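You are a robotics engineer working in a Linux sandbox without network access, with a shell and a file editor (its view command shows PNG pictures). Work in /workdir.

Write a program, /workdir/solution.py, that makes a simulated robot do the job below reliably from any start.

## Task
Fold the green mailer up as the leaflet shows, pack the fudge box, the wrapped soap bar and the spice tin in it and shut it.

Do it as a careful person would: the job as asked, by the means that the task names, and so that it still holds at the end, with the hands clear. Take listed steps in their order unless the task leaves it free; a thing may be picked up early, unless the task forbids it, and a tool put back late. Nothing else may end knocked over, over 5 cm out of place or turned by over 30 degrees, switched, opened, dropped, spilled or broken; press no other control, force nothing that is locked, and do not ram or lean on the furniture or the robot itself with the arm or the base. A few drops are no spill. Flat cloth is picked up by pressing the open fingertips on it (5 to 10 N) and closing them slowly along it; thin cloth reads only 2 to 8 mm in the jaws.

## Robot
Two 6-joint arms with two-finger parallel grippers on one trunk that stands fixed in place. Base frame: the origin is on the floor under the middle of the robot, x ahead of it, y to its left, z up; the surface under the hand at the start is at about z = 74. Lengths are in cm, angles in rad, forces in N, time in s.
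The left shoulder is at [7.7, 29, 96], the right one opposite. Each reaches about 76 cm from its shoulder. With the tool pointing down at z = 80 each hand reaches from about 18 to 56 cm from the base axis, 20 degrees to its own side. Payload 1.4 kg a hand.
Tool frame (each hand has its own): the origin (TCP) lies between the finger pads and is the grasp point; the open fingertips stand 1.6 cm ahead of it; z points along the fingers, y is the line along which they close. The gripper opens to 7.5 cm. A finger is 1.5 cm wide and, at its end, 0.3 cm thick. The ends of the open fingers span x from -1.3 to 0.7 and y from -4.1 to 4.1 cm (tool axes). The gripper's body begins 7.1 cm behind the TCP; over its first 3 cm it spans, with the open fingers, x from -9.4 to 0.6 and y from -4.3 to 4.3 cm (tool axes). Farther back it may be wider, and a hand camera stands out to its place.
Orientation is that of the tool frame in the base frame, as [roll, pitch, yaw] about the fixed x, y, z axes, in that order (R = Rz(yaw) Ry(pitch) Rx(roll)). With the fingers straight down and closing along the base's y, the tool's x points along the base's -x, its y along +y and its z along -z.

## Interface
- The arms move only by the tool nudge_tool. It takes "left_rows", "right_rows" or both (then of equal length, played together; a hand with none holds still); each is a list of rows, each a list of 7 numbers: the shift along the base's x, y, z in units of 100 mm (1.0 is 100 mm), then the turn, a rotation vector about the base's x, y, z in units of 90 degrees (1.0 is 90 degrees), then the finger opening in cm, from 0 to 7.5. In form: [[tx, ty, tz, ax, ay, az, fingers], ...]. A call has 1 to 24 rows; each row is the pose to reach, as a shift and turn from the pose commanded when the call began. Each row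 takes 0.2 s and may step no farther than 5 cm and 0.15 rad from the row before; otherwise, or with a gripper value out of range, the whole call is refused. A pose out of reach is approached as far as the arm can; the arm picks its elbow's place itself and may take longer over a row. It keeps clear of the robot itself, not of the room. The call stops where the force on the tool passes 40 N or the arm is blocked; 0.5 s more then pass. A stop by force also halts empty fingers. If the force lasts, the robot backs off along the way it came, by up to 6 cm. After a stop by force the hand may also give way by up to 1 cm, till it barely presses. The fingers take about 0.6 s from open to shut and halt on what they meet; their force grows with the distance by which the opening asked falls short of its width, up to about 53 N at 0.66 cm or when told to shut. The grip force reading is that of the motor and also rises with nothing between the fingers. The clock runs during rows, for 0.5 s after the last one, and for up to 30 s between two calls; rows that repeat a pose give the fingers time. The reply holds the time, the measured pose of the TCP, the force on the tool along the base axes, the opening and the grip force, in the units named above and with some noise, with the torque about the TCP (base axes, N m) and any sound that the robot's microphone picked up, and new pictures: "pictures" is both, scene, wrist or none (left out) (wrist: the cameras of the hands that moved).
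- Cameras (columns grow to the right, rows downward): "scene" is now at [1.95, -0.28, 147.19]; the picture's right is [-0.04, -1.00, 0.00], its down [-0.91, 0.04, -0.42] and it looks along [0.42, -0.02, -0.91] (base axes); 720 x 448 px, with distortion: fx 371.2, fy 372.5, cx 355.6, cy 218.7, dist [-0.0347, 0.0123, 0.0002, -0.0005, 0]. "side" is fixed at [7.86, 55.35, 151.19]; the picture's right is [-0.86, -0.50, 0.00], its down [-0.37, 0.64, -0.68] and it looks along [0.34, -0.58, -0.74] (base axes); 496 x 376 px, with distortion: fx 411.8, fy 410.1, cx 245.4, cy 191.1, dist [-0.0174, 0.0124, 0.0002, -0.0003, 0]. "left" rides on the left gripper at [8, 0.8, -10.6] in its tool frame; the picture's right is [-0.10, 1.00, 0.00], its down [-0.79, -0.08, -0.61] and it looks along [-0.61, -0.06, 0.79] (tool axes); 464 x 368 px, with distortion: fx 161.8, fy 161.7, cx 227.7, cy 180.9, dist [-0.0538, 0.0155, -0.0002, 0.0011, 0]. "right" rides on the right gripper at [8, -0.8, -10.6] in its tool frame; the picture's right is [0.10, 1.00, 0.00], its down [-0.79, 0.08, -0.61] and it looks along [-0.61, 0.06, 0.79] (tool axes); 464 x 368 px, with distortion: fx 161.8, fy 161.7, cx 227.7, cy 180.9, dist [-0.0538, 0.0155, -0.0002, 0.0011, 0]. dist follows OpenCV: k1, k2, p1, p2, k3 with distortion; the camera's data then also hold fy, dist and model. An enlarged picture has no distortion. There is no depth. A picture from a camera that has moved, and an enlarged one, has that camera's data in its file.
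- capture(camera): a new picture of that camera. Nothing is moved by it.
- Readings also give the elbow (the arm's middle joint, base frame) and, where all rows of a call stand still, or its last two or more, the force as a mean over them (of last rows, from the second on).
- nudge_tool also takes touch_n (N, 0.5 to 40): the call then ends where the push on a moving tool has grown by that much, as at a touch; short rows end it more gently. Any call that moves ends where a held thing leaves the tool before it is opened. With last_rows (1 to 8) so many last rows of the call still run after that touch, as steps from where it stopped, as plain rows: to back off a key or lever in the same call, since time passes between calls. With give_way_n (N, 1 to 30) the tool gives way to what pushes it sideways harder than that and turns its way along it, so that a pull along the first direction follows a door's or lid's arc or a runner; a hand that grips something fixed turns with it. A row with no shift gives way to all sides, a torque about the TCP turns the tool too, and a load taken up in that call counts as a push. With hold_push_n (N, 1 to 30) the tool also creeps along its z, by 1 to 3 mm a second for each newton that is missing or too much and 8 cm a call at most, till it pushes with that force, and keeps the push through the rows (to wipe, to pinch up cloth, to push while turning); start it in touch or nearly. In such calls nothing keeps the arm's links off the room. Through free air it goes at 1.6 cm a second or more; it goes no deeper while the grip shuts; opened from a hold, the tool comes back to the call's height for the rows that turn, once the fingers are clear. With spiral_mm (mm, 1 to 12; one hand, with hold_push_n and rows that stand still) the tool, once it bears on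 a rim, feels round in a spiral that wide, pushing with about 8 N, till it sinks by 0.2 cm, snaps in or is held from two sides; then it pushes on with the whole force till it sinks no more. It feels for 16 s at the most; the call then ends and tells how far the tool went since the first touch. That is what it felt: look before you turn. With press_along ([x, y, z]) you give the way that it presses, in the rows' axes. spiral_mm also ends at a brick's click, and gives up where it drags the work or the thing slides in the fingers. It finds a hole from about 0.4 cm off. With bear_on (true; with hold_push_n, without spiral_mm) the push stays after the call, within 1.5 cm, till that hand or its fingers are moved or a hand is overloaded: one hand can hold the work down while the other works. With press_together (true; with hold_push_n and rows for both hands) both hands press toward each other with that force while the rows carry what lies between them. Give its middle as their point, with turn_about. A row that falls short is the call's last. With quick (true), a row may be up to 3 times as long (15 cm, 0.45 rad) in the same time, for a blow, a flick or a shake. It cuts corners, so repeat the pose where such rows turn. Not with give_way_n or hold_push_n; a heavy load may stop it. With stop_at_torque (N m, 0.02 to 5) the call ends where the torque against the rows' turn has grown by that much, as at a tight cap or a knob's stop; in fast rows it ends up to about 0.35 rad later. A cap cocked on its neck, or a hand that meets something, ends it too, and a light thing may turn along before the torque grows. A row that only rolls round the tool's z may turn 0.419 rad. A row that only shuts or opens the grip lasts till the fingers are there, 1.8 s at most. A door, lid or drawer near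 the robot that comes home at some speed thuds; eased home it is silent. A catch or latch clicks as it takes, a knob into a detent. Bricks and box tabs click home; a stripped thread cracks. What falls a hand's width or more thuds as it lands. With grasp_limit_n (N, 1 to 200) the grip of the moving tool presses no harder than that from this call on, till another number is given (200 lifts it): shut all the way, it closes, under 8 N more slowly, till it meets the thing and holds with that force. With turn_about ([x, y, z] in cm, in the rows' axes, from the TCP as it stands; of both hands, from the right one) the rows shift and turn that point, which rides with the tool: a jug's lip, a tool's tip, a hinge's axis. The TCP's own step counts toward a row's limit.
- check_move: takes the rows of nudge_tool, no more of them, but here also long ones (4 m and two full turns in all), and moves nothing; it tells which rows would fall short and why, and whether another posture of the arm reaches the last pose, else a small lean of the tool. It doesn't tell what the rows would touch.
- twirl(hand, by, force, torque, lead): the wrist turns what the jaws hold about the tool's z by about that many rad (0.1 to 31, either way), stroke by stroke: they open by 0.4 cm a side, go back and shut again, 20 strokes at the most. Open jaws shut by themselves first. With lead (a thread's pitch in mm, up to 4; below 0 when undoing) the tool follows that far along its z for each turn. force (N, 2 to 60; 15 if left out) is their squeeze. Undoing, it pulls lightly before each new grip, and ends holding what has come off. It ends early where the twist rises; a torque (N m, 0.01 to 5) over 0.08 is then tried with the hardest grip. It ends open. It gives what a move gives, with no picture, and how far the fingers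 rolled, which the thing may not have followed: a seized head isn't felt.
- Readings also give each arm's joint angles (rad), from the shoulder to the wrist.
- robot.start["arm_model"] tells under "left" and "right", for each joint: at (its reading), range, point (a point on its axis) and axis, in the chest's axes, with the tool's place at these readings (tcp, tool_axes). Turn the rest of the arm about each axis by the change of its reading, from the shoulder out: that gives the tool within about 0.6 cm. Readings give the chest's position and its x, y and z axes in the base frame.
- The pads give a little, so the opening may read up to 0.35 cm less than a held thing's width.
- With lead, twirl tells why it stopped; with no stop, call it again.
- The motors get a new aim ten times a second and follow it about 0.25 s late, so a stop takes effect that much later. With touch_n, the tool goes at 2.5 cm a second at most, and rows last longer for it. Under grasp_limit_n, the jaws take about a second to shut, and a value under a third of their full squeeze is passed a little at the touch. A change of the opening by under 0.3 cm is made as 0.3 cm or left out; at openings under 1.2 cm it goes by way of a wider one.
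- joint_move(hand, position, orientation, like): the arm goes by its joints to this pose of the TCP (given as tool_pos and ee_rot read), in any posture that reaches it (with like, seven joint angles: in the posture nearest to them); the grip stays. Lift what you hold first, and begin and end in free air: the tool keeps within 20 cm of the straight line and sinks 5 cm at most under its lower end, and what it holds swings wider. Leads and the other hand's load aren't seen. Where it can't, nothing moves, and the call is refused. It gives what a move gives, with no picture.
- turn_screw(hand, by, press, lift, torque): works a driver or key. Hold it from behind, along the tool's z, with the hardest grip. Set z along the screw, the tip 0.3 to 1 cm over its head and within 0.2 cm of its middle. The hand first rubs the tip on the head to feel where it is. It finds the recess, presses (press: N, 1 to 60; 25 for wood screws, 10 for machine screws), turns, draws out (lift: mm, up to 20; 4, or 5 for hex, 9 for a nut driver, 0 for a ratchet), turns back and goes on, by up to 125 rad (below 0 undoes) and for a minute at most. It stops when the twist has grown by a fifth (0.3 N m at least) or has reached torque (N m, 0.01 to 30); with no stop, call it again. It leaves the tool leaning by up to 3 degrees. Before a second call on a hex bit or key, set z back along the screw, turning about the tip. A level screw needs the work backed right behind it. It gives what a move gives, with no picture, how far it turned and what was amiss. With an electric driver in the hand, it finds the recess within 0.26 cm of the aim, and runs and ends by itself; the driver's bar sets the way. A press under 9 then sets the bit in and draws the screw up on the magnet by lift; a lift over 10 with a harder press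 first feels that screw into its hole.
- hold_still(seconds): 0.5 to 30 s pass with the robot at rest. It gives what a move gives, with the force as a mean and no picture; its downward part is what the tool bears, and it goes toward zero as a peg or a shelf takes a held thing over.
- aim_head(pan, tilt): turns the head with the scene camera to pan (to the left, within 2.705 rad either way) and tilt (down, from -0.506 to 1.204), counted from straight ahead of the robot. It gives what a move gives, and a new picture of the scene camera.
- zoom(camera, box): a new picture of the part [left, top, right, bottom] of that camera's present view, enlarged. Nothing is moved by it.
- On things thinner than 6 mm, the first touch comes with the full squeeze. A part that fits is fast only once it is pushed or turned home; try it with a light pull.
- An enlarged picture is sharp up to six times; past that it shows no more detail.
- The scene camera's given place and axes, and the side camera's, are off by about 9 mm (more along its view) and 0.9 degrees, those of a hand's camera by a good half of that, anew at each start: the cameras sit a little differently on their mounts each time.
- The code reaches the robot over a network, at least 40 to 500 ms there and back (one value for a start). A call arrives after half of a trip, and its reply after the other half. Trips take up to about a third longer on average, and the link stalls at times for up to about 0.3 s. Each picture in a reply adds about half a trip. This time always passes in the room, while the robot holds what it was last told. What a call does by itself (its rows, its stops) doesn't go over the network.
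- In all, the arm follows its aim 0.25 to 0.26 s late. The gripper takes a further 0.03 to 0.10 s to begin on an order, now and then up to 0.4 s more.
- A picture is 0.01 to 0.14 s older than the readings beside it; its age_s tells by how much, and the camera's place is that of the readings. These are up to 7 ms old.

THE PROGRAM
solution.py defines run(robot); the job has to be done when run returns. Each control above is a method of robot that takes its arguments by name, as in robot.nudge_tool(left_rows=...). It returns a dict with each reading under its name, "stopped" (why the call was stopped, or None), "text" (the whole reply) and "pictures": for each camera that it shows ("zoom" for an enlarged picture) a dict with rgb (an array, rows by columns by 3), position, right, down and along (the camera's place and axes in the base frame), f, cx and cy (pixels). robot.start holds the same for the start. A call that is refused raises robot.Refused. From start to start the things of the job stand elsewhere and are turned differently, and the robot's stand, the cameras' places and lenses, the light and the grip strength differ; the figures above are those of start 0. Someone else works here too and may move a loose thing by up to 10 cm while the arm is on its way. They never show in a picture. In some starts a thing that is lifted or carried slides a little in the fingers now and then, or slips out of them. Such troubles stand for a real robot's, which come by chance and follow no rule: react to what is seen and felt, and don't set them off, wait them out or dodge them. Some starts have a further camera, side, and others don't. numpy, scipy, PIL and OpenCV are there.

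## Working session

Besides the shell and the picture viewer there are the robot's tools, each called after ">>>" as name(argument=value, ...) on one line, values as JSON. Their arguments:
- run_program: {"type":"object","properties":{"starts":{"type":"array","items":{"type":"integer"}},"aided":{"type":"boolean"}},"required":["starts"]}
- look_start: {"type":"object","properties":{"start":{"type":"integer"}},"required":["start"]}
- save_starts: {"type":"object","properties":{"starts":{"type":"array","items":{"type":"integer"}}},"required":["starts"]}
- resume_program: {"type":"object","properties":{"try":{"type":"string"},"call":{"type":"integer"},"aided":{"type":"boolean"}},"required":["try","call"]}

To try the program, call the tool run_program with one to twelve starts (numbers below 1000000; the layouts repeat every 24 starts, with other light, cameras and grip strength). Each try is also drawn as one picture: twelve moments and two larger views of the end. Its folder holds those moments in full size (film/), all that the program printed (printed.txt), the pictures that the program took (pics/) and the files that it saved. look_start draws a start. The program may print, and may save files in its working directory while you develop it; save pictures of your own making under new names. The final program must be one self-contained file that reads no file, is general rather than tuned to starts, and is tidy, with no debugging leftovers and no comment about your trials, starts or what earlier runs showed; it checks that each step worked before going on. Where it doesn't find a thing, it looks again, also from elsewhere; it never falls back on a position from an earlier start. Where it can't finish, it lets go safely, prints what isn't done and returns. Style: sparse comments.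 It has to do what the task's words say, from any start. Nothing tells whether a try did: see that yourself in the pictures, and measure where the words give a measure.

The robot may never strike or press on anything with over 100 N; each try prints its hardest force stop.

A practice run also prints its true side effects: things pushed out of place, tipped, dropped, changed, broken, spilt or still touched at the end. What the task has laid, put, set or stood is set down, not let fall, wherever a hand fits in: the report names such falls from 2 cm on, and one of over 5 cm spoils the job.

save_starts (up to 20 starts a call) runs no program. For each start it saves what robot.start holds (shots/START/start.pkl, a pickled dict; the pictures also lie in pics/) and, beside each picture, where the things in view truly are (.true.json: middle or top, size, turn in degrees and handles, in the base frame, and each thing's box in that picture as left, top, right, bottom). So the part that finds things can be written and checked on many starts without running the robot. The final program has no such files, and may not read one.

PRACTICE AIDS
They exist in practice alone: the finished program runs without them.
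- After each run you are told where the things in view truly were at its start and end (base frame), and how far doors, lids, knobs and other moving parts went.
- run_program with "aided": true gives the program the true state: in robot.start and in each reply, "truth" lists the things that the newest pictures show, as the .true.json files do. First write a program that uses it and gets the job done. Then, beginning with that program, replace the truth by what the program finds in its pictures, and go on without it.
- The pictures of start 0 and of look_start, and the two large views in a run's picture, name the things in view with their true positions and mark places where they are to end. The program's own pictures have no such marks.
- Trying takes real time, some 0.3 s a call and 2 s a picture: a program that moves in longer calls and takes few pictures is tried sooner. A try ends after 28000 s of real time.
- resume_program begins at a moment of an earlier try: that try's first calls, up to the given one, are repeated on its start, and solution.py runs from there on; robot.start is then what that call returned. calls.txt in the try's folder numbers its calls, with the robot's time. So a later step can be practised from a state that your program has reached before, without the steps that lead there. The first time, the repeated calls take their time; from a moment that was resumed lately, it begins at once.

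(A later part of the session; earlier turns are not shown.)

```bash
cd /workdir; cat dev/steps1.py
```

```text
FRONT, INWARD, OUTWARD = A(0, -1, 0), A(-1, 0, 0), A(1, 0, 0)
def lean(tilt, az=0):
    """The fingers' direction for a hand that leans out by tilt: az 0 to its own side, 90 toward the robot."""
    t, a = rad(tilt), rad(az)
    return -A(np.sin(t) * np.cos(a), -np.sin(t) * np.sin(a), np.cos(t))
def slant(out, front):
    return -A(np.tan(rad(out)), -np.tan(rad(front)), 1)
def pad(m, h, u, z, tilt, push=0, press=0, grip=7.5, **k):
    return m.goal(h, A(u, 0, z), lean(tilt), FRONT, grip, A(-push, 0, -press), at=A(0, -grip / 2, 1.6), **k)
def wall_grip(m, h, depth, grip, slope=45, beta=10, **k):
    w = A(np.cos(rad(slope)), 0, np.sin(rad(slope)))
    return m.goal(h, A(16.5, 0, 0.3) + w * (6 - depth), -w * np.cos(rad(beta)) + A(0, 1, 0) * np.sin(rad(beta)), FRONT, grip, **k)
def pitched(m, deg, lift):
    pivot = A(0, 5.65 if deg > 0 else -5.65, 0); R = rot([1, 0, 0], -rad(deg))
    return Mailer(m.origin + m.R @ (pivot - R @ pivot + A(0, 0, lift)), m.R @ R, m.fold)
def park(b):
    b.move(speed=4, **{h: [Goal(A(27, -SIDE[h] * 40, 98), DOWN, 0, by_joints=True)] for h in HANDS})
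def seq(*gs): return {h: [g(h) for g in gs] for h in HANDS}
def drag(b, m, to):
    def at(m, z, press=0, pull=None, **k):
        def goal(h):
            g = m.goal(h, A(10, 0, z), A(0, 0, -1), FRONT, 0, A(0, 0, -press), **k)
            if pull: g.force[:2] = pull[h][:2]
            return g
        return goal
    b.move(speed=4, **seq(at(m, 6, by_joints=True)))
    b.move(speed=1.5, rest=1, **seq(at(m, 0.3), at(m, 0.3, 5)))
    n = 5
    for s in list(np.arange(1, n + 1) / n) + [1.1]:
        k = Mailer.at(*(m.origin + (to.origin - m.origin) * s)[:2], m.turn + (to.turn - m.turn) * s)
        b.move(speed=1.5, **seq(at(k, 0.3, 5, {h: b.arm[h].exerted for h in HANDS})))
    b.move(speed=1.5, **seq(at(k, 0.3), at(k, 5)))
def squeeze(b, m):
    Y = rot([0, 0, 1], rad(9))
    def at(h, u, z, force=(0, 0, 0), tilt=15, **k):
        return m.goal(h, A(u, 0, z), Y @ slant(tilt, -9), Y @ FRONT, 7.5, force, at=A(0, -3.75, 1.6), **k)
    def tip(h): return A(SIDE[h], 1, 1) * (m.R.T @ (b.arm[h].p + b.arm[h].R @ A(0, -3.75 * SIDE[h], 1.6) - m.origin))
    b.move(speed=3, **seq(lambda h: at(h, 24.1, 4, by_joints=True)))
    b.move(speed=1, rest=1, **seq(lambda h: at(h, 24.1, 0), lambda h: at(h, 24.1, 0, (0, 0, -6))))
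    z0 = {h: tip(h)[2] for h in HANDS}; assert max(z0.values()) < 1
    b.move(speed=1, **seq(*[lambda h, u=u, f=f, d=d: at(h, u, z0[h], (-f, 0, -d)) for u, f, d in ((24.1, 0, 1), (22.5, 2, 1.5), (22.5, 6, 2), (22.5, 11, 4))]))
    u0 = {h: tip(h)[0] for h in HANDS}
    print("squeeze", z0, u0)
    def arc(h, deg, push):
        a = rad(deg); along, normal = A(np.cos(a), 0, np.sin(a)), A(-np.sin(a), 0, np.cos(a))
        return at(h, u0[h] - 6.4 * (1 - along[0]), z0[h] + 6.4 * along[2], normal * min(1.2, deg / 10) * (push > 0) - along * push, min(15, 85 - deg))
    b.move(speed=1.5, **seq(*[lambda h, d=d, f=f: arc(h, d, f) for d, f in ((8, 11), (18, 11), (30, 10), (42, 9), (55, 8), (70, 7), (85, 6))]))
    print("lifted", tips(b, m)); b.robot.state()
    b.move(speed=1.5, **seq(lambda h: arc(h, 85, 0), lambda h: pad(m, h, 17.5, 8, 5), lambda h: pad(m, h, 23, 7, 20)))
    print("released", tips(b, m)); b.robot.state()
def take_walls(b, m):
    b.move(speed=2, **seq(lambda h: wall_grip(m, h, -1, 7.5, 50, -12), lambda h: wall_grip(m, h, 4.2, 7.5, 58, -12)))
    b.move(speed=0.7, **seq(lambda h: wall_grip(m, h, 4.2, 7.5, 58, -12), lambda h: wall_grip(m, h, 4.2, 4, 58, -12), lambda h: wall_grip(m, h, 4.2, 0, 58, -12)), rest=2)
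    print("gripped", tips(b, m)); b.robot.state()
def brake(b, edge, y=0):
    def hold(x, pitch, lift, slope, beta, grip=0):
        return lambda h: wall_grip(pitched(Mailer.at(x, y), pitch, lift), h, 4.2, grip, slope, beta)
    x0, x1 = max(31, edge + 13), max(37.5, edge + 16)
    b.move(speed=1.5, **seq(*[hold(np.interp(p, [0, 58], [x0, x1]), -p, np.interp(p, [0, 25, 58], [0.3, -1.3, -1.0]), 50, -12) for p in (0, 12, 25, 42, 58)]))
    print(tips(b, pitched(Mailer.at(x1, y), -58, -1))); see(b, "nose", side=False)
    x2 = max(30, edge + 8)
    b.move(speed=1.5, **seq(hold((x1 + x2) / 2, -30, 1, 50, -12), hold(x2, 0, 0, 55, -12)))
    b.fingers(left=1.5, right=1.5, rest=2)
    b.move(speed=1.5, **seq(hold(x2, 0, 0, 55, 12, 1.5)))
    b.fingers(left=0, right=0, rest=2); b.robot.state()
    b.move(speed=1.5, **seq(*[hold(x2 - p / 25, p, np.interp(p, [0, 25], [0, -0.8]), 65, 12) for p in (0, 15, 33, 52)]))
    print(tips(b, pitched(Mailer.at(x2 - 2, y), 52, -0.8))); b.robot.state()
    x3 = max(32.5, edge + 15)
    b.move(speed=1.5, **seq(hold(x2, 25, 1, 60, 12), hold(x3, 0, 0.3, 42, 12)))
    b.fingers(left=2.5, right=2.5, rest=2)
    m = Mailer.at(x3, y)
    b.move(speed=2, **seq(lambda h: wall_grip(m, h, 2, 3.5, 42, 12), lambda h: wall_grip(m, h, -4, 4, 45, 12)))
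def holder(m, h, u, v, z=0.3, press=0, tilt=(8, 0), x=FRONT, **k):
    return m.goal(h, A(u, v, z), slant(*tilt), x, 0, A(0, 0, -press), **k)
def hold_down(b, m, h, u, v, press=22, **k):
    b.move(speed=3, **{h: [holder(m, h, u + 12, v - 3, 14, by_joints=True, **k), holder(m, h, u, v - 1, 11, **k), holder(m, h, u, v, 2, **k)]})
    b.move(speed=1, **{h: [holder(m, h, u, v, 0.3, 0, **k), holder(m, h, u, v, 0.3, press, **k)]})
    b.hold = holder(m, h, u, v, 0.3, press, **k)
def let_up(b, h, z=12):
    g = b.hold
    b.move(speed=2, **{h: [Goal(g.p, g.R), Goal(g.p - g.R[:, 2] * z, g.R)]})
def raised(g, dz, **k): return Goal(g.p + A(0, 0, dz), g.R, g.grip, **k)
def backed(g, d, **k): return Goal(g.p - g.R[:, 2] * d, g.R, g.grip, **k)
def aside(b, m, h):
    b.move(speed=3, **{h: [m.goal(h, A(20, 0, 14), lean(30), FRONT, 0, by_joints=True)]})
def stroke(m, h, tip, z, x, grip, normal, force, extra=(0, 0, 0), **k):
    g = m.goal(h, tip, z, x, grip, extra, **k)
    g.normal, g.need = m.R @ (normal * A(SIDE[h], 1, 1)), force
    return g
def sweep(b, m, h, path, legs, speed=1.2):
    gain = 1
    for leg in legs:
        goals, holds = [path(d) for d in leg], []
        for g in goals:
            g.force = g.force + g.normal * g.need * gain
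            holds.append(Goal(b.hold.p, b.hold.R, 0, b.hold.force - g.force * A(0.6, 0.6, 0)))
        b.move(speed=speed, **{h: goals, OTHER[h]: holds})
        if g.need: gain = np.clip(b.arm[h].exerted @ g.normal / g.need, 0.8, 1.8)
        print(leg, f"gain {gain:.1f}", tips(b, m)); b.robot.state()
def slack(g): return Goal(g.p, g.R, g.grip)
def front_sweep(m, h, deg, gap=0, **k):
    a = rad(deg); along, normal = A(0, -np.cos(a), np.sin(a)), A(0, np.sin(a), np.cos(a))
    hinge = A(5, -5.65, 0.15); tilt = np.interp(deg, [60, 150], [18, 8]); below = min(1.6, 6.3 * np.sin(rad(m.fold["front"])))
    tip = hinge + along * 6.3 + below * A(0, np.tan(rad(tilt)), -1) if deg < 72 else hinge + along * 4.65 - normal * 0.2
    grip = np.interp(deg, [50, 100], [7.5, 4])
    return stroke(m, h, tip - A(0, gap, 0), slant(np.interp(deg, [20, 110], [14, 27]), tilt), OUTWARD, grip, normal,
                  np.interp(deg - m.fold["front"], [0, 15, 60, 80], [0, 4.2, 4.5, 5.5]), -along * np.interp(deg, [30, 60], [6, 0]), at=A(0, grip / 2, 1.6), **k)
def back_sweep(m, h, deg, r=13, u=None, gap=0, **k):
    a = rad(deg); along, normal = A(0, np.cos(a), np.sin(a)), A(0, -np.sin(a), np.cos(a))
    off = np.interp(deg, [20, 70, 110], [2.6, 1.2, 0.6]) + gap; tilt = np.interp(deg, [20, 70, 120, 160], [58, 55, 40, 25])
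    az = np.interp(deg, [20, 60, 110, 150], [5, -10, -10, 0]); u = u or np.interp(deg, [20, 70, 120], [10.5, 7, 3])
    tip = A(u, 5.65, 0.15) + along * r - normal * off; tip[2] = max(tip[2], 1.5)
    return stroke(m, h, tip, lean(tilt, az), FRONT, 0, normal, 27 / r, **k)
def fold_front(b, m):
    hold_down(b, m, "left", 4, 1.2, 28, tilt=(18, 0))
    m = see(b, "held", side=False); d0 = m.fold["front"]
    g = slack(front_sweep(m, "right", d0, 1.8))
    b.move(speed=3, right=[raised(g, 9, by_joints=True), g])
    sweep(b, m, "right", lambda d: front_sweep(m, "right", d), ((d0, 27, 38), (50, 62), (72, 85), (100, 115), (130, 142)), 1)
    see(b, "front flat")
    g = slack(front_sweep(m, "right", 73, 1.5))
    b.move(speed=2, right=[slack(front_sweep(m, "right", d)) for d in (120, 90, 73)] + [g, raised(g, 8)])
    aside(b, m, "right"); let_up(b, "left")
def raise_back(b, m):
    hold_down(b, m, "left", 5.5, -2.5, 22, tilt=(5, 3), x=OUTWARD)
    m = see(b, "held", side=False); d0 = m.fold["back"]
    g = slack(back_sweep(m, "right", d0, u=16.5, gap=0.3))
    b.move(speed=3, right=[raised(g, 12, by_joints=True), g])
    def path(d): return back_sweep(m, "right", d, u=np.interp(d, [20, 60], [9, 6.5]))
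    b.move(speed=1.5, right=[slack(path(d0))])
    sweep(b, m, "right", path, ((35, 50), (65, 80), (92, 102)))
    g = slack(back_sweep(m, "right", 48, u=18))
    b.move(speed=2.5, right=[slack(path(d)) for d in (85, 65, 48)] + [g, raised(g, 5)])
    aside(b, m, "right"); let_up(b, "left")
def fold_back(b, m):
    hold_down(b, m, "left", 15.6, -1, 22, tilt=(32, 0))
    m = see(b, "held", side=False); d0 = m.fold["back"]
    g = slack(back_sweep(m, "right", d0 + 5, 11, u=17, gap=1))
    b.move(speed=3, right=[raised(g, 5, by_joints=True), g])
    def path(d): return back_sweep(m, "right", d, np.interp(d, [60, 80, 110, 150], [11, 13, 13, 9.5]))
    sweep(b, m, "right", path, ((d0 + 5, 75, 90), (105, 120), (135, 147)))
    see(b, "back flat")
    g = slack(back_sweep(m, "right", 72, 11, u=17))
    b.move(speed=2.5, right=[slack(path(d)) for d in (135, 115, 95, 72)] + [g])
    aside(b, m, "right"); let_up(b, "left")
def shove(b, m, to):
    hold_down(b, m, "left", 0, 0, 6)
    for s in (0.35, 0.7, 1, 1):
        b.hold = g = holder(Mailer(m.origin + (to - m.origin) * s, m.R), "left", 0, 0, press=6); g.force[:2] = b.arm["left"].exerted[:2]
        b.move(speed=1.5, left=[g])
    let_up(b, "left")
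def ear_sweep(m, h, wall, deg, d=3.8, gap=0, give=1, **k):
    s = 1 if wall == "back" else -1
    w = rad(m.fold[wall] + np.interp(deg, [0, 20, 60, 100, 140], [0, 10, 8, 0, -8]) * give); e = rad(deg)
    up, inner = A(0, s * np.cos(w), np.sin(w)), A(0, -s * np.sin(w), np.cos(w))
    along, normal = OUTWARD * np.cos(e) + inner * np.sin(e), inner * np.cos(e) - OUTWARD * np.sin(e)
    tip = A(9.5, s * 5.65, 0.15) + up * 2.2 + along * d - normal * (0.6 + gap)
    if wall == "back":
        z, x = slant(np.interp(deg, [0, 90], [42, 33]), np.interp(deg, [-30, 10, 90], [-15, 0, 36])), FRONT
    else:
        a = rad(np.clip(deg, 30, 90))
        z, x = slant(np.interp(deg, [-30, 0, 90], [5, 10, 25]), np.interp(deg, [0, 90], [10, 12])), A(-np.cos(a), -np.sin(a), 0)
    return stroke(m, h, tip, z, x, 0, normal, 2, **k)
def fold_ear(b, m, h, wall):
    g = slack(ear_sweep(m, h, wall, 0, gap=1.5))
    b.move(speed=3, **{h: [backed(g, 8, by_joints=True), g]})
    sweep(b, m, h, lambda d: ear_sweep(m, h, wall, d), ((0, 20, 45), (70, 90), (115, 135, 146)))
    see(b, "ear flat", 18)
    gs = [slack(ear_sweep(m, h, wall, d, give=0)) for d in (120, 95, 70)]
    b.move(speed=2, **{h: gs + [backed(gs[-1], 8)]})
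INBOX = NEAR = dict(tilt=(18, 4), x=OUTWARD)
def shove(b, m, to, u=5, **k):
    hold_down(b, m, "left", u, -0.5, 6, **k)
    for s in (0.35, 0.7, 1, 1):
        b.hold = g = holder(Mailer(m.origin + (to - m.origin) * s, m.R), "left", u, -0.5, press=6, **k); g.force[:2] = b.arm["left"].exerted[:2]
        b.move(speed=1.5, left=[g])
def uz(deg): return A(np.cos(rad(deg)), 0, np.sin(rad(deg)))
def tilted(out, front):
    R = rot([0, 1, 0], rad(out)) @ rot([1, 0, 0], rad(front))
    return R @ A(0, 0, -1), R @ FRONT
def lift_side(b, m, h):
    def at(deg, slope, d, grip, need=0):
        tip = A(9.8, 0, 0.15) + uz(deg) * 6.77 + uz(slope) * d
        return m.goal(h, tip, *tilted(90 - slope, 25), grip, uz(deg + 90) * need)
    g = at(0, 44, 8, 5)
    b.move(speed=3, **{h: [raised(g, 5, by_joints=True), g]})
    b.move(speed=1.5, rest=3, **{h: [at(0, 46, 5, 4.5), at(0, 48, 2.8, 1.5), at(0, 48, 2.8, 0)]}); print(tips(b, m)); b.robot.state()
    b.move(speed=1.5, **{h: [at(d, s, 2.8, 0, 2) for d, s in ((10, 50), (30, 60), (50, 70), (70, 82), (92, 92))]}); print(tips(b, m)); b.robot.state()
    b.move(speed=2, **{h: [at(70, 82, 2.8, 0), at(50, 75, 2.8, 0), at(50, 75, 2.8, 4), at(50, 75, 8, 4.5)]}); print(tips(b, m)); b.robot.state()
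def fold_side(b, m, h):
    def at(u, z, out, grip, fu=0, fz=0):
        return m.goal(h, A(u, -0.6, z), *tilted(out, 27), grip, A(fu, 0, fz), at=A(0, -grip / 2, 1.6))
    b.move(speed=3, **{h: [at(23, 9, 40, 4.5), at(20.5, 3.5, 55, 4.5)]})
    for leg in ([(13.2, 3.4, 55, 4.5, -1.5, 0)], [(11.5, 4.4, 42, 4.5, -2, -1)], [(10.1, 4.6, 28, 4.5, -2, -2)], [(10.1, 4, 10, 4.5, -1, -4)], [(10.1, 3, 3, 3.8, 0, -4)], [(10.1, 2.2, 0, 2.5, 0, -3)], [(10.1, 2.2, 0, 0.5, 0, -2)] * 3):
        b.move(speed=1, **{h: [at(*p) for p in leg]}); print(tips(b, m)); b.robot.state()
    see(b, "pinched", 18); checkpoint(b, "pinched")
    b.move(speed=1, **{h: [at(10.8, 2.2, 0, 2.5), at(10.8, 10, 0, 2.5)]})

def fold_front(b, m):
    hold_down(b, m, "left", 4, 1.2, 28, tilt=(18, 0))
    m = see(b, "held", side=False); d0 = m.fold["front"]
    g = slack(front_sweep(m, "right", d0, 1.8))
    b.move(speed=3, right=[raised(g, 9, by_joints=True), g])
    sweep(b, m, "right", lambda d: front_sweep(m, "right", d), ((d0, 27, 38), (50, 62), (72, 85), (100, 115), (130, 142)), 1)
    def press(d, f):
        g = front_sweep(m, "right", d); g.force = m.R @ A(0, 0.1 * f, -f); return g
    b.move(right=[press(142, 10)]); let_up(b, "left")
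    b.move(speed=1, rest=5, right=[press(150, 20), press(158, 27)]); print(tips(b, m)); b.robot.state()
    g = slack(front_sweep(m, "right", 80, 1.5))
    b.move(speed=2, right=[press(145, 8)] + [slack(front_sweep(m, "right", d)) for d in (120, 100, 80)] + [g, raised(g, 8)])
    aside(b, m, "right")
def back_press(m, d, r, f):
    a = rad(d); return holder(m, "right", 3, 5.65 + r * np.cos(a), 0.5 + r * np.sin(a), f, tilt=(15, -3))
def fold_back(b, m):
    hold_down(b, m, "left", 15.6, -1, 22, tilt=(32, 0))
    m = see(b, "held", side=False); d0 = m.fold["back"]
    g = slack(back_sweep(m, "right", d0 + 5, 11, u=17, gap=1))
    b.move(speed=3, right=[raised(g, 5, by_joints=True), g])
    def path(d): return back_sweep(m, "right", d, np.interp(d, [60, 80, 110, 135], [11, 13, 13, 9.5]))
    sweep(b, m, "right", path, ((d0 + 5, 75, 90), (105, 120, 135)))
    b.move(speed=1, rest=1, right=[back_press(m, 138, 7, 2), back_press(m, 139, 4.6, 3)]); print(tips(b, m)); b.robot.state()
    b.move(speed=1, rest=6, right=[back_press(m, 145, 5, 18), back_press(m, 150, 5, 24)]); print(tips(b, m)); b.robot.state()
    see(b, "back flat")
    g = slack(back_sweep(m, "right", 80, 11, u=17))
    b.move(speed=2, right=[back_press(m, 140, 4.8, 4), back_press(m, 132, 8, 0)] + [slack(path(d)) for d in (115, 95, 80)] + [g])
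    aside(b, m, "right"); let_up(b, "left")
def fold_ear(b, m, h, wall):
    e0 = m.fold[f"{h} {wall} ear"]
    g = slack(ear_sweep(m, h, wall, e0, gap=1.5))
    b.move(speed=3, **{h: [backed(g, 8, by_joints=True), g]})
    sweep(b, m, h, lambda d: ear_sweep(m, h, wall, d), ((e0, 20, 45), (70, 90, 115, 135)))
    gs = [slack(ear_sweep(m, h, wall, d, give=0)) for d in (115, 90, 65)]
    b.move(speed=2, **{h: gs + [backed(gs[-1], 8)]})
def nudge_walls(b, m, h):
    def front(v, z=4.5, f=0): return m.goal(h, A(6, v, z), slant(20, 10), FRONT, 0, A(0, f, 0))
    b.move(speed=3, **{h: [front(-10, 11), front(-10)]})
    b.move(speed=1.5, **{h: [front(-5.3, f=2)]}); print(tips(b, m)); b.robot.state()
    b.move(speed=2.5, **{h: [front(-8), front(-8, 11)]})
    g = slack(back_sweep(m, h, 62, 10, u=18))
    b.move(speed=3, **{h: [raised(g, 2, by_joints=True), slack(back_sweep(m, h, 62, 10, u=8))]})
    b.move(speed=1.5, **{h: [back_sweep(m, h, d, 11, u=8) for d in (75, 93)]}); print(tips(b, m)); b.robot.state()
    b.move(speed=2.5, **{h: [slack(back_sweep(m, h, 72, 11, u=8)), slack(back_sweep(m, h, 72, 11, u=19))]})
def wing_hook(m, h, deg, u=10, r=12, f=0, grip=7.5, **k):
    a = rad(deg); along, normal = A(0, np.cos(a), np.sin(a)), A(0, -np.sin(a), np.cos(a))
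    return m.goal(h, A(u, 5.65, 0.15) + along * r - normal * 0.3, lean(58, 8), A(0.5, -0.6, 1), grip, normal * f, at=A(0, grip / 2, 1.6), **k)
def nudge_walls(b, m, h):
    def front(v, z=4.5, f=0): return m.goal(h, A(6, v, z), slant(20, 10), FRONT, 0, A(0, f, 0))
    b.move(speed=3, **{h: [front(-10, 11), front(-10)]})
    b.move(speed=1.5, **{h: [front(-5.3, f=2)]}); print(tips(b, m)); b.robot.state()
    b.move(speed=2.5, **{h: [front(-8), front(-8, 11)]})
    aside(b, m, h)
    d0 = m.fold["back"] - 14
    b.move(speed=3, **{h: [wing_hook(m, h, d0, 18, by_joints=True), wing_hook(m, h, d0)]})
    b.move(speed=1.5, **{h: [wing_hook(m, h, d, f=1) for d in (80, 95)]}); print(tips(b, m)); b.robot.state()
    b.move(speed=2.5, **{h: [wing_hook(m, h, 74), wing_hook(m, h, 74, 19)]})
    aside(b, m, h)
def ear_sweep(m, h, wall, deg, gap=0, give=1, **k):
    d = np.interp(deg, [0, 40, 100, 150], [3.4, 2.8, 2.8, 3.5])
    s = 1 if wall == "back" else -1
    w = rad(m.fold[wall] + np.interp(deg, [0, 20, 60, 100, 140, 175], [0, 3, 3, 0, -6, -14]) * give); e = rad(deg)
    up, inner = A(0, s * np.cos(w), np.sin(w)), A(0, -s * np.sin(w), np.cos(w))
    along, normal = OUTWARD * np.cos(e) + inner * np.sin(e), inner * np.cos(e) - OUTWARD * np.sin(e)
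    tip = A(9.5, s * 5.65, 0.15) + up * np.interp(deg, [90, 150], [2.2, 1.5]) + along * d - normal * (0.6 + gap)
    if wall == "back":
        z, x = slant(np.interp(deg, [0, 90, 170], [42, 33, 36]), np.interp(deg, [-30, 10, 90, 170], [-15, 0, 36, 32])), FRONT
    else:
        a = rad(np.clip(deg, 30, 90))
        z, x = slant(np.interp(deg, [-30, 0, 90], [5, 10, 25]), np.interp(deg, [0, 90, 170], [10, 12, 5])), A(-np.cos(a), -np.sin(a), 0)
    return stroke(m, h, tip, z, x, 0, normal, np.interp(deg, [60, 130, 175], [1.3, 2, 3]), **k)
def fold_ear(b, m, h, wall):
    e0 = m.fold[f"{h} {wall} ear"]
    g = slack(ear_sweep(m, h, wall, e0, gap=1.5))
    b.move(speed=3, **{h: [backed(g, 8, by_joints=True), g]})
    sweep(b, m, h, lambda d: ear_sweep(m, h, wall, d), ((e0, 20, 45), (70, 90, 115, 135), (155, 170), (182, 182)))
    see(b, "ear flat", 18)
    gs = [slack(ear_sweep(m, h, wall, d, give=0)) for d in (150, 125, 100, 78)]
    b.move(speed=2, **{h: gs + [backed(gs[-1], 8)]})
def fold_ear(b, m, h, wall):
    e0 = m.fold[f"{h} {wall} ear"]
    g = slack(ear_sweep(m, h, wall, e0, gap=1.5))
    b.move(speed=3, **{h: [backed(g, 8, by_joints=True), g]})
    sweep(b, m, h, lambda d: ear_sweep(m, h, wall, d), ((e0, 20, 45, 70), (90, 115, 135), (150, 162)))
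    gs = [slack(ear_sweep(m, h, wall, d, give=0)) for d in (150, 125, 100, 78)]
    b.move(speed=2, **{h: gs + [backed(gs[-1], 8)]})
def fold_side(b, m, h):
    def at(u, z, out, grip, fu=0, fz=0):
        return m.goal(h, A(u, -0.6, z), *tilted(out, 27), grip, A(fu, 0, fz), at=A(0, -grip / 2, 1.6))
    b.move(speed=3, **{h: [at(23, 9, 40, 4.5), at(20.5, 3.5, 55, 4.5)]})
    for leg in ([(13.6, 3.4, 55, 4.5, -1.5, 0)], [(12, 4.2, 42, 4.5, -1.5, -1)], [(10.6, 4.4, 28, 4.5, -1.5, -2)], [(10.3, 3.8, 10, 4.5, -1, -4)], [(10.1, 3, 3, 3.8, 0, -4)], [(10.1, 2.2, 0, 2.5, 0, -3)], [(10.1, 2.2, 0, 1.3, 0, -2)] * 3):
        b.move(speed=1, **{h: [at(*p) for p in leg]}); print(tips(b, m)); b.robot.state()
    checkpoint(b, "pinched")
    for grip, fz in ((0.9, -8), (0, -2), (0, -14), (0, -24)):
        g = at(9.95, 2.2, 0, 0.9, 0, fz); g.grip = grip
        b.move(speed=1, rest=4, **{h: [g]}); print(grip, tips(b, m), b.reply[h + "_gripper_force"]); b.robot.state()
    see(b, "pinched", 18)
    b.move(speed=1, **{h: [at(10.1, 2.2, 0, 1), at(10.8, 2.2, 0, 2.5), at(10.8, 10, 0, 2.5)]})
def fold_side(b, m, h):
    def at(u, z, out, grip, fu=0, fz=0, by=-1):
        return m.goal(h, A(u, 0.3, z), *tilted(out, 27), grip, A(fu, 0, fz), at=A(0, by * grip / 2, 1.6))
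    def tips2():
        a = b.arm[h]; return [np.round((A(SIDE[h], 1, 1) * (m.R.T @ (a.p + a.R @ A(0, k * SIDE[h] * a.width / 2, 1.6) - m.origin)))[::2], 1) for k in (1, -1)], np.round(m.R.T @ a.exerted), round(a.width, 1)
    b.move(speed=3, **{h: [at(23, 9, 40, 3.4), at(20.5, 4.5, 50, 3.4)]})
    for leg in ([(10.2, 7.0, 48, 3.4, -2, 0, 1)], [(9.6, 7.0, 45, 3.4, -7, -6, 1)], [(9.3, 6.9, 45, 3.4, -9, -11, 1)], [(9.3, 6.8, 45, 3.4, -8, -16, 1)], [(9.2, 6.4, 45, 3.4, -6, -17, 1)] * 3, [(9, 6.3, 45, 3.4, -5, -15, 1)], [(8.2, 6.1, 42, 3.2, -3, -10, 1)],
                [(10.1, 3.6, 28, 3, -1.5, -7)], [(10.1, 3, 10, 2.6, -1, -5)], [(10.1, 2.2, 0, 2.2, 0, -3)], [(10.1, 2.2, 0, 1.3, 0, -2)] * 3, [(10.1, 2.2, 0, 0.6, 0, -2)] * 3):
        b.move(speed=0.5, **{h: [at(*p) for p in leg]}); print(*tips2(), sorted(short(n) for n in b.robot.fresh if n in ("front", "back"))); b.robot.state()
    see(b, "pinched", 18); checkpoint(b, "pinched")
    b.move(speed=1, **{h: [at(10.1, 2.2, 0, 1), at(10.8, 2.2, 0, 2.5), at(10.8, 10, 0, 2.5)]})
PALM = A(0.6, 0, -7.1)
def seat(b, m, h):
    def at(v, z, tilt, grip, fz=0): return m.goal(h, A(9.55, v, z), *tilted(0, tilt), grip, A(0, 0, fz))
    def show():
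        a = b.arm[h]; print("palm", np.round(m.R.T @ (a.p + a.R @ PALM - m.origin), 1), tips(b, m), b.reply[h + "_gripper_force"]); b.robot.state()
    b.fingers(**{h: 1.5})
    b.move(speed=1, **{h: [at(1.5, 2.5, 38, 1.5), at(3.2, 2.5, 49, 1.5)]}); show()
    b.arm[h].contact = PALM
    b.fingers(**{h: 1.2}); show()
    for fz, grip in ((-6, 1.2), (-13, 1.2), (-20, 1.2), (-20, 0.6), (-20, 1.2)):
        b.move(speed=1, rest=4, **{h: [at(3.2, 1.4, 49, grip, fz)]}); show()
    see(b, "seated", 18)
    b.move(speed=1, **{h: [at(3.2, 1.6, 49, 1.2)]}); b.arm[h].contact = TIP
    b.fingers(**{h: 2.5})
    b.move(speed=1.5, **{h: [at(0, 4, 35, 2.5), at(-2, 10, 30, 2.5)]})
def roll_side(b, m, h):
    def at(u, z, out, grip, fu=0, fz=0):
        return m.goal(h, A(u, 0.3, z), *tilted(out, 27), grip, A(fu, 0, fz), at=A(0, -grip / 2, 1.6))
    b.move(speed=3, **{h: [at(23, 9, 40, 4.5), at(20.5, 4, 55, 4.5)]})
    for leg in ([(13.6, 4, 55, 4.5, -1.5, 0)], [(12, 4.6, 42, 4.5, -1.5, -1)], [(10.6, 4.6, 28, 4.5, -1.5, -2)], [(10.3, 3.8, 10, 4.5, -1, -4)], [(10.1, 3, 3, 3.8, 0, -4)], [(10.1, 2.4, 0, 2.5, 0, -3)], [(10.1, 2.4, 0, 1.3, 0, -2)] * 3):
        b.move(speed=1, **{h: [at(*p) for p in leg]}); print(tips(b, m, [h])); b.robot.state()
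    checkpoint(b, "pinched")
def hold_in(b, m, h):
    hold_down(b, m, h, 5.3, -0.7, 20, **INBOX)
def swap(b, m, h):
    """Hand h takes over the holding."""
    aside(b, m, h); let_up(b, OTHER[h]); aside(b, m, OTHER[h]); hold_in(b, m, h)
    return see(b, "held", side=False)
def astride(m, h, z, grip, press=0, v=0, **k):
    return m.goal(h, A(9.5, v - 0.5 * max(z - 0.3, 0), z), *tilted(0, 27), grip, A(0, 0, -press), **k)
def hold_astride(b, m, h):
    b.move(speed=3, **{h: [astride(m, h, 11, 4.5, by_joints=True), astride(m, h, 2, 4.5)]})
    b.hold = astride(m, h, 0.4, 4.5, 18)
    b.move(speed=1, **{h: [astride(m, h, 0.4, 4.5), b.hold]})
def clamp(b, m, h):
    b.move(speed=1, rest=3, **{h: [astride(m, h, 0.7, 4.5), astride(m, h, 0.7, 2), astride(m, h, 0.7, 1), astride(m, h, 0.7, 0)]})
    b.hold = astride(m, h, 0.4, 0, 15)
    b.move(speed=1, **{h: [b.hold]})
def nudge_walls(b, m, h):
    def front(v, z=4.5, f=0): return m.goal(h, A(6, v, z), slant(20, 10), FRONT, 0, A(0, f, 0))
    b.move(speed=3, **{h: [front(-10, 11), front(-10)]})
    b.move(speed=1.5, **{h: [front(-5.3, f=2)]}); print(tips(b, m)); b.robot.state()
    b.move(speed=2.5, **{h: [front(-8), front(-8, 11)]})
    def top(w, up=0, off=0, f=0, **k):
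        a = rad(w); r = 20.3 + up
        return m.goal(h, A(4.5, 5.65 + r * np.cos(a) + off, r * np.sin(a)), slant(30, 15), OUTWARD, 7.5, A(0, -f, 0), at=A(0, 0, 1.6), **k)
    w = m.fold["back"] + m.fold["lid"] * 0.7
    b.move(speed=3, **{h: [m.goal(h, A(16, -3, 24), slant(30, 15), OUTWARD, 7.5, by_joints=True), top(w, 5), top(w)]})
    b.move(speed=1.5, **{h: [top(85, off=-3.75, f=0.5), top(102, off=-3.75, f=1)]}); print(tips(b, m)); see(b, "pulled", 20)
    b.move(speed=2, **{h: [top(88), top(88, 5), m.goal(h, A(18, 0, 24), slant(30, 15), OUTWARD, 7.5)]})
def ear_grip(m, h, wall, w, grip, press=0, u=9.7):
    s = 1 if wall == "back" else -1; a = rad(w)
    tilt = 40 - 0.7 * (92 - w) if wall == "back" else 18 + 0.7 * (92 - w)
    tcp = A(u, s * (5.65 + 2.6 * np.cos(a) - 3.7 * np.sin(a)), 0.15 + 2.6 * np.sin(a) + 3.7 * np.cos(a))
    return m.goal(h, tcp, *tilted(0, tilt), grip, A(0, 0, -press), at=A(0, 0, 0))
def set_wall(b, m, h, wall):
    w = np.clip(m.fold[wall], 55, 88)
    b.move(speed=1.5, **{h: [ear_grip(m, h, wall, w, 4, u=9.9)]})
    b.move(speed=1, rest=4, grasp_limit_n=15, **{h: [ear_grip(m, h, wall, w, 2), ear_grip(m, h, wall, w, 0)]}); print(tips(b, m, [h]), b.reply[h + "_gripper_force"]); b.robot.state()
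    b.move(speed=1, rest=2, **{h: [ear_grip(m, h, wall, (w + 92) / 2, 0, 6), ear_grip(m, h, wall, 92, 0, 11 if wall == "front" else 16)]}); print(tips(b, m, [h]), b.reply[h + "_gripper_force"]); b.robot.state()
def free_wall(b, m, h, wall):
    b.move(speed=1, rest=2, grasp_limit_n=200, **{h: [ear_grip(m, h, wall, 90, 0), ear_grip(m, h, wall, 90, 4)]})
def roll_at(m, h, u, z, out, grip, fu=0, fz=0):
    return m.goal(h, A(u, 0.3, z), *tilted(out, 27), grip, A(fu, 0, fz), at=A(0, -grip / 2, 1.6))
def roll_legs(b, m, h, legs):
    for leg in legs:
        b.move(speed=1, **{h: [roll_at(m, h, *p) for p in leg]}); print(tips(b, m, [h])); b.robot.state()
def half_roll(b, m, h):
    b.move(speed=3, **{h: [roll_at(m, h, 23, 9, 40, 4.5), roll_at(m, h, 20.5, 4, 55, 4.5)]})
    roll_legs(b, m, h, ([(13.6, 4, 55, 4.5, -1.5, 0), (12, 4.6, 42, 4.5, -1.5, -1)], [(10.6, 4.6, 28, 4.5, -1.5, -2), (10.5, 4.6, 25, 4.5, -0.5, -2)]))
def full_roll(b, m, h):
    roll_legs(b, m, h, ([(10.3, 3.8, 10, 4.5, -1, -4)], [(10.1, 3, 3, 3.8, 0, -4)], [(10.1, 2.4, 0, 2.5, 0, -3)], [(10.1, 2.4, 0, 1.3, 0, -2)] * 3))
def roll_at(m, h, u, z, out, grip, fu=0, fz=0):
    return m.goal(h, A(u, np.interp(out, [28, 55], [3.1, 1.5]), z), *tilted(out, np.interp(out, [0, 28, 55], [49, 42, 30])), grip, A(fu, 0, fz), at=A(0, -grip / 2, 1.6))
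def seat(b, m, h):
    def at(z, grip, fz=0): return m.goal(h, A(9.55, 3.1, z), *tilted(0, 49), grip, A(0, 0, fz))
    def show():
        a = b.arm[h]; print("palm", np.round(m.R.T @ (a.p + a.R @ PALM - m.origin), 1), tips(b, m, [h]), b.reply[h + "_gripper_force"]); b.robot.state()
    b.arm[h].contact = PALM
    for fz, grip in ((-6, 1.2), (-13, 1.2), (-20, 1.2), (-25, 1.2), (-20, 0.6), (-20, 1.2)):
        b.move(speed=1, rest=4, **{h: [at(1.4, grip, fz)]}); show()
        if "click" in b.reply["text"]: break
    see(b, "seated", 18)
    b.move(speed=1, **{h: [at(1.6, 1.2)]}); b.arm[h].contact = TIP
def seat(b, m, h):
    def at(z, grip, fz=0): return m.goal(h, A(9.55, 3.1, z), *tilted(0, 49), grip, A(0, 0, fz))
    def show():
        a = b.arm[h]; print("palm", np.round(m.R.T @ (a.p + a.R @ PALM - m.origin), 1), tips(b, m, [h]), b.reply[h + "_gripper_force"]); b.robot.state()
    b.arm[h].contact = PALM
    for z, fz, grip in ((2.2, 0, 0.6), (2.2, 0, 1.2), (1.6, -12, 1.2), (1.6, -22, 1.2), (1.6, -20, 0.6), (1.8, -3, 0.6), (1.8, -3, 1.2), (1.6, -22, 1.2), (1.6, -20, 0.6), (1.8, -3, 0.6), (1.8, -3, 1.2), (1.6, -22, 1.2)):
        b.move(speed=1, rest=4, **{h: [at(z, grip, fz)]}); show()
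        if "click" in b.reply["text"]: break
    see(b, "seated", 18)
    b.move(speed=1, **{h: [at(1.6, 1.2)]}); b.arm[h].contact = TIP
def ridge(m, h, z, grip, fz=0, out=0, **k): return m.goal(h, A(9.55, 3.1 - 1.15 * max(z - 2.5, 0), z), *tilted(out, 49), grip, A(0, 0, fz), **k)
def seat(b, m, h):
    def show():
        a = b.arm[h]; print("palm", np.round(m.R.T @ (a.p + a.R @ PALM - m.origin), 1), tips(b, m, [h]), b.reply[h + "_gripper_force"]); b.robot.state()
    b.arm[h].contact = PALM
    for z, fz, grip in ((2.2, 0, 0.6), (2.2, 0, 1.2), (1.6, -12, 1.2), (1.6, -22, 1.2), (1.6, -20, 0.6), (1.8, -3, 0.6), (1.8, -3, 1.2), (1.6, -24, 1.2)):
        b.move(speed=1, rest=4, **{h: [ridge(m, h, z, grip, fz)]}); show()
        if "click" in b.reply["text"]: break
    b.move(speed=1, **{h: [ridge(m, h, 1.6, 1.2)]}); b.arm[h].contact = TIP
def leave_side(b, m, h):
    b.move(speed=1.5, **{h: [ridge(m, h, 2.5, 3), ridge(m, h, 8.5, 3)]})
def wing_back(b, m, h):
    def at(v, f=0, **k): return m.goal(h, A(12.8, v, 12.5), slant(25, 55), FRONT, 0, A(0, f, 0), **k)
    b.move(speed=3, **{h: [at(1, by_joints=True)]})
    b.move(speed=1.5, **{h: [at(4.5), at(9, 3)]}); print(tips(b, m)); b.robot.state()
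    b.move(speed=2.5, **{h: [at(2)]}); aside(b, m, h)
def seat(b, m, h):
    def show():
        a = b.arm[h]; print("palm", np.round(m.R.T @ (a.p + a.R @ PALM - m.origin), 1), tips(b, m, [h]), b.reply[h + "_gripper_force"]); b.robot.state()
    b.arm[h].contact = PALM
    for z, fz, limit in ((2.2, 0, 30), (2.2, 0, 7), (1.6, -12, 7), (1.6, -22, 7), (1.8, -3, 30), (1.8, -3, 10), (1.6, -24, 10), (1.6, -24, 4)):
        b.move(speed=1, rest=4, grasp_limit_n=limit, **{h: [ridge(m, h, z, 0, fz)]}); show()
        if "click" in b.reply["text"]: break
    b.move(speed=1, grasp_limit_n=200, **{h: [ridge(m, h, 1.6, 1.2)]}); b.arm[h].contact = TIP
```

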